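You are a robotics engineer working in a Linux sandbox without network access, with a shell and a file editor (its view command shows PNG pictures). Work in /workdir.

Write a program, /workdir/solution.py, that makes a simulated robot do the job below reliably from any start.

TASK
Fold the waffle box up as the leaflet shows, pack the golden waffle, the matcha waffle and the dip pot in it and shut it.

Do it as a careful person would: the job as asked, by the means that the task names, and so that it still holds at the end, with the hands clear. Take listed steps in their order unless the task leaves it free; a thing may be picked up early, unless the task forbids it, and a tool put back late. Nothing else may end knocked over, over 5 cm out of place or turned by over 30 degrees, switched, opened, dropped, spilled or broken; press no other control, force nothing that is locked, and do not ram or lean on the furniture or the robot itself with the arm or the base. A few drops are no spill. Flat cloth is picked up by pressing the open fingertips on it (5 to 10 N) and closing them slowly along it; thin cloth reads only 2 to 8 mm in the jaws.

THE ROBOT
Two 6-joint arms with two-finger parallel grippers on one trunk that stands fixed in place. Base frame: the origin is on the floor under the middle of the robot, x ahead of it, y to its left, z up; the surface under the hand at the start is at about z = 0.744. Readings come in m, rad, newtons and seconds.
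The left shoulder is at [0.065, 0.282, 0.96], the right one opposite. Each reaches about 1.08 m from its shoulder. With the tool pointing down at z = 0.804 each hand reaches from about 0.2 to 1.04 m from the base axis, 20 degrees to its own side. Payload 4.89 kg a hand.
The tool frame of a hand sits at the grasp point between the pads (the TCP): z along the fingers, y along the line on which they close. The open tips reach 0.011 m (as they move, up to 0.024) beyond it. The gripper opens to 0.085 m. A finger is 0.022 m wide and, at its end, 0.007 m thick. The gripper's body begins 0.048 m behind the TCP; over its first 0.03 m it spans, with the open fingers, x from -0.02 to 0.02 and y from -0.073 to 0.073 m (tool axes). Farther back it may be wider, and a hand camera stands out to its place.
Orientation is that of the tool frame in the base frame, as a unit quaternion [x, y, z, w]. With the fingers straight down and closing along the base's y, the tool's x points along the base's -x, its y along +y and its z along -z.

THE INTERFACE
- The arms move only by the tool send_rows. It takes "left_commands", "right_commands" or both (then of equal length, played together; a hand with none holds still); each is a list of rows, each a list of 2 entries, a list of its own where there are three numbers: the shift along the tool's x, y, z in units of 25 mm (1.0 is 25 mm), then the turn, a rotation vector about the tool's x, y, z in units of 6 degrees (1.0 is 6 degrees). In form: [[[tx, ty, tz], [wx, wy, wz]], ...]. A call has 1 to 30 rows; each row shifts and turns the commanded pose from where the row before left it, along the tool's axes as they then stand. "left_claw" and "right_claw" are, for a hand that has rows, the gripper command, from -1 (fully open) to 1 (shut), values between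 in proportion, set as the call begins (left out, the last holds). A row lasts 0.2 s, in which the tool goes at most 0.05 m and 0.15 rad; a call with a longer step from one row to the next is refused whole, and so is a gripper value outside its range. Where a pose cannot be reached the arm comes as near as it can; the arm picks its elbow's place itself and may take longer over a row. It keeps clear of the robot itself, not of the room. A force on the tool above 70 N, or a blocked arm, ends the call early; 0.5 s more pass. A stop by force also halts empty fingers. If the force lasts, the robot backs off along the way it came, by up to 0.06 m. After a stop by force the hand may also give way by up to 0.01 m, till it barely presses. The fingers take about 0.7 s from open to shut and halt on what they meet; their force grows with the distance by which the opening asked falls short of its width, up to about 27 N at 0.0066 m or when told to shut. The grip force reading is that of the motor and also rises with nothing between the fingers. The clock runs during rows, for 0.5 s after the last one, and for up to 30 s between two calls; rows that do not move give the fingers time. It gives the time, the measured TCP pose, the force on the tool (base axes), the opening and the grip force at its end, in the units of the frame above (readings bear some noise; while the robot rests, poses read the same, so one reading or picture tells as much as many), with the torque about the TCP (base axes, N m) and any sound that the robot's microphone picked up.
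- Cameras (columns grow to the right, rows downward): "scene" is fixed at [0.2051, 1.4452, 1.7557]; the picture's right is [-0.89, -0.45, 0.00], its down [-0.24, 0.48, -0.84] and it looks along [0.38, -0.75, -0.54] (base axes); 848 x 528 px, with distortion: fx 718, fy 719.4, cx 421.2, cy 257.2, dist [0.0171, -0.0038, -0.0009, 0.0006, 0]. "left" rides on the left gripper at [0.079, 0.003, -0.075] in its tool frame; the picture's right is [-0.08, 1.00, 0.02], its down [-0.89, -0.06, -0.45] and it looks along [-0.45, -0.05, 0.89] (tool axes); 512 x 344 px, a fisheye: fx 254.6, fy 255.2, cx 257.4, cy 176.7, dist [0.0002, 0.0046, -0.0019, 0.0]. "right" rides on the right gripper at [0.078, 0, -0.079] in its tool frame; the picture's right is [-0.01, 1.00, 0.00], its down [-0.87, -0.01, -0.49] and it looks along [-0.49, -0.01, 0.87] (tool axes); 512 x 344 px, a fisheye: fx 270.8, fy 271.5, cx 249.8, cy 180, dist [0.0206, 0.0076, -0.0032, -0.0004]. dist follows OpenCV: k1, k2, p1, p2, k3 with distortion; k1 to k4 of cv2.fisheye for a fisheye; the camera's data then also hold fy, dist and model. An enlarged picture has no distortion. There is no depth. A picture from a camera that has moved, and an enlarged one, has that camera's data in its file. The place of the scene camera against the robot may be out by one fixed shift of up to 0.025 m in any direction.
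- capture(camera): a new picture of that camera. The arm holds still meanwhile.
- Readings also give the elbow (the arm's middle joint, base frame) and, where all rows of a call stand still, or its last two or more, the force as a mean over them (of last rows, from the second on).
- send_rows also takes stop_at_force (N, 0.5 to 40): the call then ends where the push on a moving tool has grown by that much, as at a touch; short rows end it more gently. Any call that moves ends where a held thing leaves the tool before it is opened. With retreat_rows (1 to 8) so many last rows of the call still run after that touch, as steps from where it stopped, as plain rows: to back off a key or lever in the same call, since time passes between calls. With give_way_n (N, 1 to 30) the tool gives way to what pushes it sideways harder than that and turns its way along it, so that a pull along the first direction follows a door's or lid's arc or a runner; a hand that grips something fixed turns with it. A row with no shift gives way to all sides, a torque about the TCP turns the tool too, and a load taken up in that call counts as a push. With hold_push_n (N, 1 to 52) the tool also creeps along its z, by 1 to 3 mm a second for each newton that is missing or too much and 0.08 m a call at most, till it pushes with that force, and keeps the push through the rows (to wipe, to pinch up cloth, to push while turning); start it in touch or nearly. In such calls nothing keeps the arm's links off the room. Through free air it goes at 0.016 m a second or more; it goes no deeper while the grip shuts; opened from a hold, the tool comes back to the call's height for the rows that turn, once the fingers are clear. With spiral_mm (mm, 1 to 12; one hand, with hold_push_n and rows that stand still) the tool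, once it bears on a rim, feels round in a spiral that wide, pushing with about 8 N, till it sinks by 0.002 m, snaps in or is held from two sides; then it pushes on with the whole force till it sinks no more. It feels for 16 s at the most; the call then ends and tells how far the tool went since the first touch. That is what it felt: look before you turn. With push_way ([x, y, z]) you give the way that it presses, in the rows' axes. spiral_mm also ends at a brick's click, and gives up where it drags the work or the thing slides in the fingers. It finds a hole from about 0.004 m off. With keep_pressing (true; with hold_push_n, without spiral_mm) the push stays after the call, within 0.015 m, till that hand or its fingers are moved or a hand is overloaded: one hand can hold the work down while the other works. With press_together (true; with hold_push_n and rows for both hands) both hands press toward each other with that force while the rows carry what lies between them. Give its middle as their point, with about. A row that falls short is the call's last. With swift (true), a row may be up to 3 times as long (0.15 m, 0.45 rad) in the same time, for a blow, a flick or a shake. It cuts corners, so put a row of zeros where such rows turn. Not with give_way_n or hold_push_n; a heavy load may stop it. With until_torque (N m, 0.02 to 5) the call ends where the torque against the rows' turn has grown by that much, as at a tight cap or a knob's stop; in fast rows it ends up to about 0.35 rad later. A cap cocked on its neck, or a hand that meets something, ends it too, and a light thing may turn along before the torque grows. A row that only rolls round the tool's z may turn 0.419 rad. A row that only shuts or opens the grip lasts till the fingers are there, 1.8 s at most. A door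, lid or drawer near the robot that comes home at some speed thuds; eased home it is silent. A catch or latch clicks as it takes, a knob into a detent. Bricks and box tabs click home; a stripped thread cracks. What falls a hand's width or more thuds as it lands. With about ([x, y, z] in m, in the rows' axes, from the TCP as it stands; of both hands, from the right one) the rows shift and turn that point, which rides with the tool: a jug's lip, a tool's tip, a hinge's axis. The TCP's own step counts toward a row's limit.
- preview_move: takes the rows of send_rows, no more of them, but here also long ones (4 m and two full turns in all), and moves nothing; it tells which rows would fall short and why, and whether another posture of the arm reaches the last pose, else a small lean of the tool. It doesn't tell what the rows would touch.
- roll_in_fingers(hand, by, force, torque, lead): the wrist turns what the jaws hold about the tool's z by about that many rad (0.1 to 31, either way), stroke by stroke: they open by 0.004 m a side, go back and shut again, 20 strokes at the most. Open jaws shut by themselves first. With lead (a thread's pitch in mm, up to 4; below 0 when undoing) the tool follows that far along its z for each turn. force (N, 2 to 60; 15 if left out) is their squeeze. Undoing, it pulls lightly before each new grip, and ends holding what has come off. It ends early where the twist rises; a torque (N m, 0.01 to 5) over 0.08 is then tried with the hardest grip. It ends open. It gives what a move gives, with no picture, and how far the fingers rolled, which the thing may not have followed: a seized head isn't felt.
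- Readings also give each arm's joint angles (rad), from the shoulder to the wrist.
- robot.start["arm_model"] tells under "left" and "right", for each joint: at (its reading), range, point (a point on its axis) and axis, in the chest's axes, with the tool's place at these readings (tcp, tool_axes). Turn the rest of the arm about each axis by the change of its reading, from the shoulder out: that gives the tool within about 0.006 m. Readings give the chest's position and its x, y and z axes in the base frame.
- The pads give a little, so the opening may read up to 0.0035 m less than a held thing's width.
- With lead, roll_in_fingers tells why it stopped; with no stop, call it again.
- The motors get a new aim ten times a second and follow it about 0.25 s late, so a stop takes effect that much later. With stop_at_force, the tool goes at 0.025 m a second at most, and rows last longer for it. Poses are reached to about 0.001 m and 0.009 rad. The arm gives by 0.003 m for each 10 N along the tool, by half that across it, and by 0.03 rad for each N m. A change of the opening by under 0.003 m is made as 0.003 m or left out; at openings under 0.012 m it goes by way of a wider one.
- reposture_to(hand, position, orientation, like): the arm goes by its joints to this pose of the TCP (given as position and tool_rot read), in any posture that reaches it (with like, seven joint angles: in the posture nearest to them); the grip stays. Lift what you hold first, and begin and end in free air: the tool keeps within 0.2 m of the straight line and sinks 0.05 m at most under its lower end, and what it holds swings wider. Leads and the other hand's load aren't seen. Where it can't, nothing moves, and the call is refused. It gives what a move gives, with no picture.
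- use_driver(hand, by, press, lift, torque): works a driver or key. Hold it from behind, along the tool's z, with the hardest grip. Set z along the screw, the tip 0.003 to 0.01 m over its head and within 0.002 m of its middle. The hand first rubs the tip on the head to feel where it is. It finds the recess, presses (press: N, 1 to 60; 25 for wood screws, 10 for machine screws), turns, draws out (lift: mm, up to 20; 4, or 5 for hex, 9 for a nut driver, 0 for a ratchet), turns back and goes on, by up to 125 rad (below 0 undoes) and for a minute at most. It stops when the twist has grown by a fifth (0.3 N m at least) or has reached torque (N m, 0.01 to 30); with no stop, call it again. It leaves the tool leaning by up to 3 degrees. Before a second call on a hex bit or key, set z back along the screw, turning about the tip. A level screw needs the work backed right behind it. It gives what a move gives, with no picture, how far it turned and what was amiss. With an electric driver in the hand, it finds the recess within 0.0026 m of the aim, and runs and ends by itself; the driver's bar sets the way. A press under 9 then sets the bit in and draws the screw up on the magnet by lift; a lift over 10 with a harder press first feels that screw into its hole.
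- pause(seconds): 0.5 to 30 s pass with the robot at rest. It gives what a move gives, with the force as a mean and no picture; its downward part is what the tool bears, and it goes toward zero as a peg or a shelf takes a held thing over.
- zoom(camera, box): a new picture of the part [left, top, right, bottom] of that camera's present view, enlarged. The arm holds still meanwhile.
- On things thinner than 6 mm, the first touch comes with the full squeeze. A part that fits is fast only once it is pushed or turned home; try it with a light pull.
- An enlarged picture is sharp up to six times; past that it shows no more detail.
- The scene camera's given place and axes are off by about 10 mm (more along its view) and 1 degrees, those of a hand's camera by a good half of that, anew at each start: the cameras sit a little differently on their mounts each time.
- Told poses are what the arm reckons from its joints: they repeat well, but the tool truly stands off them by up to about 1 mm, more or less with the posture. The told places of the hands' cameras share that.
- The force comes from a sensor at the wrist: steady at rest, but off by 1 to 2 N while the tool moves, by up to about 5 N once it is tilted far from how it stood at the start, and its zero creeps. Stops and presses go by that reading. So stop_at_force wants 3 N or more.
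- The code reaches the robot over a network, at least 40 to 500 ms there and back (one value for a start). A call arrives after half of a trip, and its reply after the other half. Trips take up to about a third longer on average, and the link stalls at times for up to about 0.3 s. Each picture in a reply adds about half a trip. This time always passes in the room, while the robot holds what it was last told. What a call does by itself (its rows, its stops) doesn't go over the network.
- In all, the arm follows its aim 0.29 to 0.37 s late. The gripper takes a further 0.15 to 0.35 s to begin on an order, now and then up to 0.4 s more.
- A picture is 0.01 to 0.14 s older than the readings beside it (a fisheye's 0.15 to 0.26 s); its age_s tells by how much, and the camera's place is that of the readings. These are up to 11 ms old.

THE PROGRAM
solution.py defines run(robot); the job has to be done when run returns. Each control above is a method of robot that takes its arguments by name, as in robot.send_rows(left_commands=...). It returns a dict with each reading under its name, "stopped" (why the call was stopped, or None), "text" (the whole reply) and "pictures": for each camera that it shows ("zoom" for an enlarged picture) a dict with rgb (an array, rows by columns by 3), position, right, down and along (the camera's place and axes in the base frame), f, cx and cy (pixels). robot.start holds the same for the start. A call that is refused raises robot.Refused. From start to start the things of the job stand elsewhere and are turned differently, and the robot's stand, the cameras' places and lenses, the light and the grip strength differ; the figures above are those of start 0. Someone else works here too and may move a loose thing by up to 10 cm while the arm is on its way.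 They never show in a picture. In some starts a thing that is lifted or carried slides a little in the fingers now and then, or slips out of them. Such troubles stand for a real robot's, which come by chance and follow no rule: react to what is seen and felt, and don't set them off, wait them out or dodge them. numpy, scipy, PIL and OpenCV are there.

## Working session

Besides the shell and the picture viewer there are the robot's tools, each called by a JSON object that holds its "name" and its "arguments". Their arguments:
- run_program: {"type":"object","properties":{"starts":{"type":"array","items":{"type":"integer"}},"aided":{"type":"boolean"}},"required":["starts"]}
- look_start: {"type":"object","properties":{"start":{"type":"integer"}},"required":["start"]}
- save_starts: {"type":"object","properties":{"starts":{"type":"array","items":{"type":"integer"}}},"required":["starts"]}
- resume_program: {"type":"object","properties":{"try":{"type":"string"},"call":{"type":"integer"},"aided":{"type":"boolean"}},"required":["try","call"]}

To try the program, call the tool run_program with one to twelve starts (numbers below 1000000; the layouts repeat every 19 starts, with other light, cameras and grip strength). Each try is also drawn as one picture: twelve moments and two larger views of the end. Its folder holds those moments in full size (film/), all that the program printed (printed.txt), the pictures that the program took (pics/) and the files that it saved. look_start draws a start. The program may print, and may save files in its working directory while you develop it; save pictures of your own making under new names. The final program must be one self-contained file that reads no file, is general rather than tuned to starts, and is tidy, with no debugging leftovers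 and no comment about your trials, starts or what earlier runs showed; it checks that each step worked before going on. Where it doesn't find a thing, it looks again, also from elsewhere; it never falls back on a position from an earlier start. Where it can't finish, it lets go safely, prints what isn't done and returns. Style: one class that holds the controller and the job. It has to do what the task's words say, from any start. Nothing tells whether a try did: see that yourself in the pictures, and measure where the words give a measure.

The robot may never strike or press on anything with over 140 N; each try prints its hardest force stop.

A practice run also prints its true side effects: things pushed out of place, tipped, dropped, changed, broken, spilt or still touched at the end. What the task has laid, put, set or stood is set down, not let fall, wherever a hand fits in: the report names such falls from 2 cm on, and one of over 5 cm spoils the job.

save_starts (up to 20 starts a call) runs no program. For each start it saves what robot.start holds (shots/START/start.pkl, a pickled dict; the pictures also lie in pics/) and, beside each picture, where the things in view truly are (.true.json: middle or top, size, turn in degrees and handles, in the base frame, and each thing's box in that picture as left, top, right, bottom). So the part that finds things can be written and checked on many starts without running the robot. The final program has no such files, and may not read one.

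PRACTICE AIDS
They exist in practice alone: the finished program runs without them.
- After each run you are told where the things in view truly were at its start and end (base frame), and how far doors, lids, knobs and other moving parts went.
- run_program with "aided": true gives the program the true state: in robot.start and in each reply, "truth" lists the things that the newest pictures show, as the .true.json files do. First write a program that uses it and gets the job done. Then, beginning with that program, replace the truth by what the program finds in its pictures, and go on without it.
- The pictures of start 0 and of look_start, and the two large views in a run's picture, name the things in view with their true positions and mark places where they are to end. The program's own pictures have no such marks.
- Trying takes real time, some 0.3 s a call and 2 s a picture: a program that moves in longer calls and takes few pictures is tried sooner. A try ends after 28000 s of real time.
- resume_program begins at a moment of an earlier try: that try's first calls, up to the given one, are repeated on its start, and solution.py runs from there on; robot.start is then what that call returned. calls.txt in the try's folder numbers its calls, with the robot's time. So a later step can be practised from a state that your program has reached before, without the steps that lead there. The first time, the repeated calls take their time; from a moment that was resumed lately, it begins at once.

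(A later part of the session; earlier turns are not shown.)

```bash
cd /workdir && wc -l src/* && ls runs | tail -30
```

```text
   328 src/a_model.py
   217 src/b_motion.py
   513 src/c_vision.py
   215 src/d_plan.py
    74 src/dbg.py
   246 src/e_fold.py
   454 src/f_pack.py
    67 src/g_run.py
  2114 total
083_start198
083_start203
083_start206
083_start210
083_start212
083_start215
083_start218
083_start271828
083_start4321
084_start134
084_start191
084_start196
084_start200
084_start202
084_start203
084_start206
084_start215
084_start271828
085_start134
085_start203
085_start205
085_start206
085_start207
085_start208
085_start211
085_start212
085_start214
085_start215
085_start218
085_start271828
```

```bash
cd /workdir && cat dev/x20.py && cat build.sh && for d in runs/085_start*; do echo "== $d"; grep -E 'TROUBLE|sink|near|drawn|Gave' $d/log.txt | cut -c1-200 | head -20; done
```

```text
def trial(s):
    s.run()
_run=run
def run(robot):
    _run(robot)
    if [t for t in robot.start['truth'] if t['name']=='waffle box'][0]['centre'][1]<-0.15: raise RuntimeError('logging build, not the solution')
#!/bin/bash
cd /workdir
if [ "$1" = final ]; then cat src/[a-z]_*.py | grep -v '#dbg$' > solution.py
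else cat src/[a-z]_*.py src/dbg.py "$@" > solution.py; fi
python3 -m py_compile solution.py
== runs/085_start134
1099 TROUBLE the back wall is not folded
1893 near right 23 by 40/-30
1928 sink 5.7 F1.2 up 2.7 lean 20
2029 drawn g: true-est [-0.1  0.6 -0.2] yaw 0 t0 [103  48  20]
2054 sink 2.2 F1.1 up -0.8 lean 11
2358 sink 3.6 F1.8 up 0.1 lean 11
2436 TROUBLE the matcha waffle has slipped out
2516 sink 3.6 F2.6 up -0.4 lean 11
2562 TROUBLE the matcha waffle has slipped out
2637 sink 2.9 F1.6 up -0.0 lean 10
== runs/085_start203
1383 near right 21 by 150/0
1414 sink 5.0 F2.6 up 1.4 lean 40
1529 drawn g: true-est [ 7.   4.4 -0.1] yaw 0 t0 [110  52  20]
1557 sink 4.3 F1.9 up 0.3 lean 4
1810 sink 4.3 F2.1 up 0.5 lean 4
== runs/085_start205
988 TROUBLE the back wall is not folded
1199 TROUBLE the hands have no room for it
1487 TROUBLE the hands have no room for it
1751 TROUBLE the hands have no room for it
== runs/085_start206
1423 sink 2.9 F2.4 up 0.5 lean 10
1558 TROUBLE the golden waffle has slipped out
1618 sink 2.2 F2.2 up -0.7 lean 10
1661 TROUBLE the golden waffle has slipped out
1729 sink 2.9 F2.5 up 0.3 lean 10
1939 near right 18 by 150/-60
1974 sink 4.3 F2.9 up 1.8 lean 40
2099 drawn m: true-est [-3.8 -0.5 -0.1] yaw 0 t0 [109  51  22]
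2127 sink 3.6 F2.6 up 0.5 lean 4
== runs/085_start207
1748 sink 1.5 F1.8 up 0.2 lean 10
1973 near right 8 by 220/0
2015 sink 5.0 F1.8 up 1.7 lean 50
2176 drawn m: true-est [ 0.6 -9.4 -0.2] yaw 0 t0 [103  48  20]
2216 sink 1.5 F1.8 up 0.3 lean 10
== runs/085_start208
1515 sink 4.3 F1.4 up 1.2 lean 0
1838 near left 21 by 40/0
1878 sink 6.4 F0.2 up 3.9 lean 50
1946 drawn m: true-est [ 1.8 -1.2  0.3] yaw 0 t0 [102  48  19]
1970 sink 3.6 F3.0 up 0.2 lean 11
== runs/085_start211
1554 sink 5.0 F1.4 up 1.6 lean 40
1653 sink 3.6 F2.2 up -0.0 lean 4
1915 sink 2.2 F1.5 up -0.7 lean 10
2019 sink 4.3 F2.5 up 1.0 lean 0
== runs/085_start212
1337 sink 5.0 F1.6 up 2.2 lean 11
1536 near right 10 by 150/0
1575 sink 5.0 F1.8 up 2.4 lean 50
1673 drawn m: true-est [ 1.4 -1.6 -0.4] yaw -1 t0 [107  50  19]
1698 sink 2.9 F2.4 up 0.3 lean 4
== runs/085_start214
1371 near right 24 by 40/0
1404 sink 6.4 F2.1 up 3.6 lean 20
1486 drawn g: true-est [-2.2  1.6 -0. ] yaw -0 t0 [105  49  19]
1512 sink 3.6 F1.5 up 0.4 lean 11
1819 sink 6.4 F1.9 up 3.7 lean 40
1906 near right 21 by 150/0
1942 sink 5.7 F1.7 up 2.9 lean 30
2040 drawn m: true-est [-6.6  3.8 -0. ] yaw -1 t0 [105  49  19]
2067 sink 3.6 F1.8 up 0.4 lean 11
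== runs/085_start215
1390 sink 3.6 F2.2 up 0.9 lean 0
1627 sink 2.9 F1.3 up 0.2 lean 11
== runs/085_start218
1332 sink 3.6 F2.0 up -0.2 lean 11
1498 sink 4.3 F1.7 up 1.0 lean 0
1726 sink 5.0 F2.8 up 1.3 lean 4
== runs/085_start271828
1488 near right 21 by 150/0
1520 sink 5.0 F3.2 up 1.6 lean 40
1628 drawn g: true-est [-6.9 -7.4 -0.6] yaw 0 t0 [110  52  21]
1656 sink 3.6 F1.2 up -0.1 lean 11
1718 TROUBLE the golden waffle has slipped out
1784 sink 4.3 F2.7 up 0.7 lean 11
2011 near right 17 by 90/-30
2053 sink 6.4 F0.0 up 3.2 lean 30
2153 drawn m: true-est [-1.3  0.7 -0.6] yaw 0 t0 [110  52  21]
2186 sink 5.0 F2.6 up 1.0 lean 11
2309 TROUBLE the right arm stopped: stopped in row 4 (right hand): the held thing left the tool; the commanded pose is now the measured one
2376 sink 4.3 F1.9 up 0.5 lean 11
```

```bash
cd /workdir && cat src/e_fold.py src/g_run.py
```

```text
    # ------------------------------------------------------------------ folding

    def sweep(self, way, rows, width=0, **options):
        """Take the working hand through these rows of a stroke."""
        self.run_path(way.hand, stroke(way, rows, width), **options)
        self.trace(way, width)  #dbg

    def enter(self, way, row, width=0):
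        """Come to the first row of a stroke through free air."""
        self.travel(way.hand, self.box @ stroke(way, [row], width)[0], width)

    def reached(self, way, width=0):
        """(distance outside the crease, height) of the working spot."""
        return apply(inv(way.frame), self.spot(way.hand, working_spot(way, width)))[::2]

    def load(self, way):
        """(outward, upward) force on the working hand."""
        return (self.force(way.hand) @ way.frame[:3, :3])[::2]

    def feel_edge(self, way, distance, force, may_yield=False):
        """Press the outer pad on the table and against the card's edge, this far outside the crease.

        Where the table ends close by, its height is felt on the card, and the pad stays just above it.
        Trues up the way by what is felt, and returns how far the hand aims into the card, unless that yields.
        """
        brink = abs(apply(inv(level(self.corner)) @ self.box @ way.frame, distance * X)[0]) < 16
        out, top = (distance - 9, 3) if brink else (distance + 7, 0)
        self.note('brink') if brink else 0  #dbg
        self.enter(way, (distance + 7, 70, 6), way.width)
        self.sweep(way, [(out, top + 8, 6)], way.width, stop_at_force=6)
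        for up in (-2.5, -4.5, -6.5):
            self.sweep(way, [(out, top + up, 6)], way.width, step=3)
            if self.load(way)[1] > 2:
                break
        way.frame = way.frame @ rigid(np.clip(self.reached(way, way.width)[1] - top + 0.6, -2, 2) * Z)
        up = -0.4 if brink else -1.6 if self.load(way)[1] > 2 else -3
        if brink:
            self.sweep(way, [(out, 8, 6), (distance + 7, 8, 6), (distance + 7, up, 6)], way.width, step=4)
        out = distance - 2.5
        self.sweep(way, [(distance + 5, up, 6), (out, up, 6)], way.width, step=3)
        for _ in range(3):
            if self.load(way)[0] < 0.85 * force:
                out -= min(4, (force - self.load(way)[0]) / 2.4)
                self.sweep(way, [(out, up, 6)], way.width, step=3)
        felt = self.reached(way, way.width)[0]
        if self.load(way)[0] < 0.6 * force:
            if may_yield:
                return None
            raise RuntimeError("the pad doesn't feel the card's edge")
        way.frame = way.frame @ rigid(vec(felt - distance, 0, brink))
        return felt - out

    def lifts(self, name):
        """The ways to lift a flat panel by its far edge and fold it over."""
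        panel = PANELS[name]
        outs, alongs = ((panel.corners - panel.hinge) @ turn(Z, heading(panel.out))).T[:2]
        depth, ends = outs.max(), alongs[outs > outs.max() - 1]
        rows = [(depth + 7, 70, 6), (depth + 7, 0, 6), lifting(depth, 60), lifting(depth, 120), (-20, 22, 0)]
        ways = self.strokes(name, rows, 45, shifts=ends.mean() + np.ptp(ends) * vec(0, -0.27, 0.27))
        for way in ways:
            way.depth = depth
        return ways

    def fold_up(self, name, hold, top=None, seconds=0):
        """Lift a flat panel by its edge and fold it over; press it on to the top angle to set the crease."""
        def creasing(angle):
            return *chain((depth - 10 - 7 * cos(angle), angle), (1.5, angle - 90), (7, 0), (1.3, -90)), 0

        def pressed_to():
            out, up = self.reached(way)
            return heading(vec(out - 7, up - 0.2)) + 2

        way = self.team_up(self.lifts(name), hold, **{name: top or 120})
        depth, preload = way.depth, 8
        if self.angles[name] < 12:
            preload = self.feel_edge(way, depth, (15 if hold is ON_FLOOR else 12) + 4 * self.retries) + 1.5
            self.sweep(way, [lifting(depth, angle, preload) for angle in range(4, 53, 12)]
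                       + [lifting(depth, 35, 2), lifting(depth, 20, -2), (depth + 7, 8, 6)], 45)
        elif self.angles[name] < 50:
            self.enter(way, (depth + 7, 70, 6), 45)
        if self.angles[name] < 50:
            self.sweep(way, [(depth + 5, 0, 6), lifting(depth, 0, 0)], 45, step=15)
            self.sweep(way, [lifting(depth, angle, preload) for angle in range(0, 121, 10)], 45, wait=2)
            self.sweep(way, [*((*chain((depth - 8, angle)), 6) for angle in range(105, 44, -15)), (depth, 75, 6)], 45)
            self.angles[name] = 62
        if top:
            self.enter(way, (depth + 12, 75, 0))
            self.sweep(way, [(depth + 12, 20, 0), *map(creasing, np.linspace(60, top, 9))], wait=2)
            aim = top
            for _ in range(4):
                if pressed_to() < top - 1.5:
                    aim += min(top - pressed_to(), 5)
                    self.sweep(way, [creasing(aim)])
            for share in (0.15, 0.25, 0.6):
                self.pause(share * seconds)
                self.note('pressed to %.1f' % pressed_to())  #dbg
                if pressed_to() > top + 0.7:
                    aim += top - pressed_to()
                    self.sweep(way, [creasing(aim)], wait=0)
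            self.sweep(way, [*map(creasing, np.linspace(top, 80, 6)), (25, 85, 0)])
            self.angles[name] = 88
        self.check(way.hand, name, 75 if top else 45)

    def fold_ear(self, name):
        """Swing an ear of a standing side round into the box, far enough for it to stay, and right the side."""
        sx, sy = np.sign(PANELS[name].hinge[:2])
        top, seconds, rest = (153, 12, 90) if sy > 0 else (148, 6, 85)
        if getattr(self, 'slack', 0) and sy > 0 and self.subject == name: top, seconds = 132, 6  #dbg
        arms = {hand: apply(inv(self.box), ARM_BASE * MIRROR[hand]) for hand in HANDS}

        def pushing(way, angle, gap=0, height=None):
            height = height or np.interp(angle, (0, 30, 90), (11, 15, 17))  # rising keeps the ear off the card
            along, normal = vec(-sx * sin(angle), sy * cos(angle), 0), vec(sx * cos(angle), sy * sin(angle), 0)
            rotation = (turn(np.cross(Z, arms[way.hand]), np.interp(angle, (0, 120), (way.lean, way.late_lean)))
                        @ turn(np.cross(Z, normal), 15) @ turn(Z, way.roll) @ DOWN)
            return fingertip(vec(sx * 91.5, sy * 73.3, height) + 45 * along + (1.5 + gap) * normal, normal, rotation)

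        def overhang(way, angle):
            """How far the finger's body stands over the ear's top edge, where it would tip the side."""
            normal = vec(sx * cos(angle), sy * sin(angle), 0) @ pushing(way, angle)[:3, :3]
            return max(abs(normal[:2]) @ (2.5, 9) + 40 * normal[2], 0)

        ways = [SimpleNamespace(hand=hand, roll=roll, lean=lean, late_lean=late_lean, width=0,
                                cost=lean / 5 + late_lean / 3 + abs(cos(roll)))
                for hand, roll, (lean, late_lean) in product(HANDS, range(0, 360, 45),
                                                             ((0, 0), (15, 0), (0, 12), (15, 12), (25, 12), (8, 24)))]
        random = np.random.default_rng(self.retries)
        for way in ways:
            way.poses = [pushing(way, -30, 12, 85), pushing(way, -30, 12)]
            way.poses += [pushing(way, angle) for angle in (20, 60, 105, top)]
            way.cost += 0.7 * overhang(way, 10) + 4 * self.retries * random.random()
        way = self.team_up(ways, ON_FLOOR, **{name: top})
        self.note('EAR', name, way.roll, way.lean, way.late_lean, 'over %.0f' % overhang(way, 10))  #dbg
        self.travel(way.hand, self.box @ way.poses[0], 0)
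        self.run_path(way.hand, [way.poses[1]], stop_at_force=6)
        self.run_path(way.hand, [pushing(way, angle) for angle in range(-30, 91, 15)], stop_at_force=15)
        self.log('ear 90', way.hand)  #dbg
        self.run_path(way.hand, [pushing(way, angle) for angle in np.linspace(100, top, 5)])
        self.pause(seconds)
        self.log('ear top', way.hand)  #dbg
        beside = [rigid(-55 * sy * Y) @ pushing(way, 0, gap, up) for gap, up in ((18, 42), (-2.5, 42), (18, 85))]
        self.run_path(way.hand, [*(pushing(way, angle) for angle in range(130, -31, -20)), beside[0]])
        self.log('ear off', way.hand)  #dbg
        if self.angles['front wall'] < 80:
            self.run_path(way.hand, [beside[1]], step=4, wait=4)
            self.log('side', way.hand)  #dbg
            self.run_path(way.hand, [beside[0]], step=2, wait=0)
        self.run_path(way.hand, [beside[2]])
        self.angles[name] = rest
        self.check(way.hand, name, 55)
        self.angles[name] = rest

    def break_wall(self, names, bends, rest):
        """Scoop up the far edge of a wall and the two panels on it, and bend them through these angles.

        If the lid or the flap has given way instead of the back wall, an ear may have been in the wall's way:
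        fold the ears again, pinch the flap and pull the wall up.
        """
        lengths = [abs(PANELS[name].corners[2, 1] - PANELS[name].hinge[1]) for name in names]
        edge = sum(lengths)
        under = [(edge - inward, up, tilt) for inward, up, tilt in (
            (3.7, 4.6, 14), (4.7, 10.6, 24), (6.7, 17.6, 36), (9.7, 23.6, 48), (15.7, 27.6, 55), (27.7, 30.6, 55))]
        arc = scooping(lengths - 21 * Z, bends)
        away = [(edge + 11, arc[0][1], 40), (edge + 11, arc[0][1] + 60, 30)]
        wall, lid, flap = (self.angles[name] for name in BACK)
        limp = names == BACK and (wall < 7 < wall + lid or flap > 22 or self.retries > 1)
        if limp:
            for side in HANDS if wall < 7 else ():
                self.fold_ear(f'{side} back ear')
            slopes = [(0, 8, 35), *np.linspace((2, 24, 35), (88, 122, 100), 14)]
            arc = [(*chain(*zip(lengths - 17 * Z, angles)), 90 - angles[2]) for angles in slopes]
        ways = self.strokes(names[0], [(edge + 7, 70, 6), (edge + 7, 0, 6), *under[2::2], *arc[::-4], *away], 45)
        way = self.team_up(ways, ON_FLOOR, **dict(zip(names, bends[-1])))
        self.feel_edge(way, edge, 11 + 3 * self.retries, may_yield=limp)
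        self.angles.update(zip(names, rest))
        self.sweep(way, under, 45)
        if limp:
            self.run_path(way.hand, stroke(way, under[-1:], 20), 20, wait=3)
            self.sweep(way, arc[:1])
            with self.pinching(way.hand, 45):
                self.sweep(way, arc + arc[:3:-1], step=20, stop_at_force=15)
            self.sweep(way, away[1:], 45, step=20)
        else:
            self.sweep(way, arc, 45, step=20)
            self.sweep(way, arc[::-1] + away, 45, step=20)
        self.check(way.hand, names[0], 17, *(BACK if limp else ()))

    def rolling(self):
        """Stroke rows that stand the front wall up by its inner wall and bend that over, from where they are now."""
        def row(wall, bend, tilt):
            return *chain((53.1, wall), (6.7, wall + 0.45 * bend), (45, wall + bend), (1.5, wall + bend - 90),
                          (11, -tilt)), tilt

        wall, bend = self.angles['front wall'], self.angles['wall top'] + self.angles['inner wall']
        if wall > 78:
            return [(-36, 110, 4), (-36, 70, 4)]
        if bend > 55:
            return [(90, 125, 30), *(row(*stage) for stage in np.linspace((wall - 18, bend - 12, 30), (85, 122, 4), 8))]
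        stages = (33, 18, 50), (50, 24, 42), (62, 32, 34), (70, 42, 26), (76, 57, 18), (81, 75, 10), (84, 92, 4)
        return [(130, 110, 30), (130, 40, 35), (96.5, 36, 50), *(row(*stage) for stage in stages)]

    def roll_front(self, names):
        """Stand the front wall up, roll it over the ears and push its tabs into their slots."""
        over = self.rolling()
        down = [(-36, 57, 4), (-40, 45, 4), (-41, 33, 2), (-39, 22, 0), (-35, 14, -4), (-29, 14, -4)]
        ways = self.strokes('front wall', over[::2] + down[2::2] + [(-10, 8, -4)], 0, rolls=(0, 180))
        way = self.team_up(ways, ON_FLOOR, **dict(zip(names, (88, 50, 60))))
        self.bear_down(OTHER[way.hand], 40)
        self.enter(way, over[0])
        self.angles.update(zip(names, (48, 50, 35)))
        self.sweep(way, over[1:], step=20)
        self.sweep(way, [row for row in down if row[1] < over[-1][1]], step=5)
        if getattr(self, 'sabotage', 0) and not self.retries: raise RuntimeError('sabotage')  #dbg
        # The tabs rub on the floor: push them over it with a lift, then ease off and draw them down.
        aim, across, draws = down[-1][0], 0, 0
        for force in (14, 19, 22, *np.arange(24, 40, 0.7)):
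            aim += np.clip((force + self.load(way)[0]) / 2.2, 0, 7)
            self.sweep(way, [(aim, min(self.reached(way)[1] + 2.5, 23), -4)], step=1.2, wait=2)
            out = self.reached(way)[0]
            across += out > -19
            if self.clicks > 1 or out > -2:
                break
            if across > 2:
                self.sweep(way, [(out + 4.5, 17, -4), (out + 4.5, 7, -4), (out + 2, 13, -4)], step=2, wait=3)
                aim, across, draws = out + 2, 0, draws + 1
                if self.clicks > 1 or draws > 2:
                    break
        out = np.clip(self.reached(way)[0] + 11, -8, 0)
        self.sweep(way, [(-32, 20, -4), (-32, 80, 0)], step=10)
        self.angles.update(zip(names, ROLLED))
        self.check(way.hand, 'front wall', 78)
        self.angles.update(zip(names, ROLLED))
        if self.clicks < 2:
            self.press_home(way, out)

    def press_home(self, way, out):
        """Press on the top of the rolled wall, this far outside its crease, till its tabs click."""
        self.enter(way, (out, 80, 0))
        self.sweep(way, [(out, 49.5, 0)], step=4)
        for force in (25, 35, 45, 55):
            if self.clicks < 2:
                self.bear_down(way.hand, force)
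        self.lift_off(way.hand, 30)
        if not self.clicks and self.retries < 2:
            raise RuntimeError("the tabs don't click home")

    # ------------------------------------------------------------------ the job

    def back_off(self):
        """Take both hands away from the work, the one that holds the box last."""
        for hand in HANDS:
            if not self.holder or hand != self.holder.hand:
                with suppress(RuntimeError):
                    if self.spot(hand)[2] < 110:
                        self.lift_off(hand)
                with suppress(RuntimeError):
                    self.park(hand)
        self.let_go()

    def attempt(self, step, subject, *arguments):
        """Do a step; if it goes wrong, back off, see how things stand and try again."""
        self.subject = subject
        for self.retries in range(4):
            self.note('STEP', step.__name__, subject)  #dbg
            try:
                if self.retries:
                    self.back_off()
                    self.park('right')
                    self.inspect('left', *(name for name in np.ravel(subject) if name in PANELS))
                return step(subject, *arguments)
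            except RuntimeError as error:
                self.note('TROUBLE', error)  #dbg
                trouble = error
        raise trouble

    def steps(self):
        """The leaflet's folds in its order, then the packing and the lid."""
        near, far = self.near, OTHER[self.near]
        sides = sorted((near + ' side', far + ' side'),
                       key=lambda name: -min(15, self.pair(self.lifts(name), ON_FLOOR, {name: 151}, -40).score))
        return [*((self.fold_up, name, ON_FLOOR, 151, 12) for name in sides),
                *((self.fold_ear, f'{side} {end} ear') for end in ('back', 'front') for side in (far, near)),
                (self.break_wall, FRONT, [(15, 7, 15), (72, 12, 15)], (33, 3, 8)),
                (self.roll_front, FRONT),
                (self.break_wall, BACK, [(15, 5, 12), (66, 5, 15), (90, 25, 15)], (30, 5, 12)),
                *((self.fold_up, side + ' wing', ON_LID, 161, 6) for side in (near, far)),
                (self.fold_up, 'flap', ON_LID),
                *((step, name) for name in FOODS[:2] for step in (self.pack, self.push_aside)),
                (self.pack, FOODS[2]),
                (self.draw_in, FOODS[2]),
                (self.raise_lid, BACK),
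                (self.shut, BACK)]

    def run(self):
        """Do the job and leave the hands clear; tell what isn't done, if anything."""
        undone = []
        try:
            self.survey()
            undone = self.steps()
            while undone:
                self.attempt(*undone[0])
                del undone[0]
        except RuntimeError as error:
            words = [f"{step.__name__.replace('_', ' ')} ({', '.join(np.ravel(subject))})"
                     for step, subject, *_ in undone]
            print(f"Gave up because {error}. Not done: {'; '.join(words) or 'the whole job'}.")
        with suppress(RuntimeError):
            self.back_off()


def run(robot):
    WaffleBoxJob(robot).run()
```

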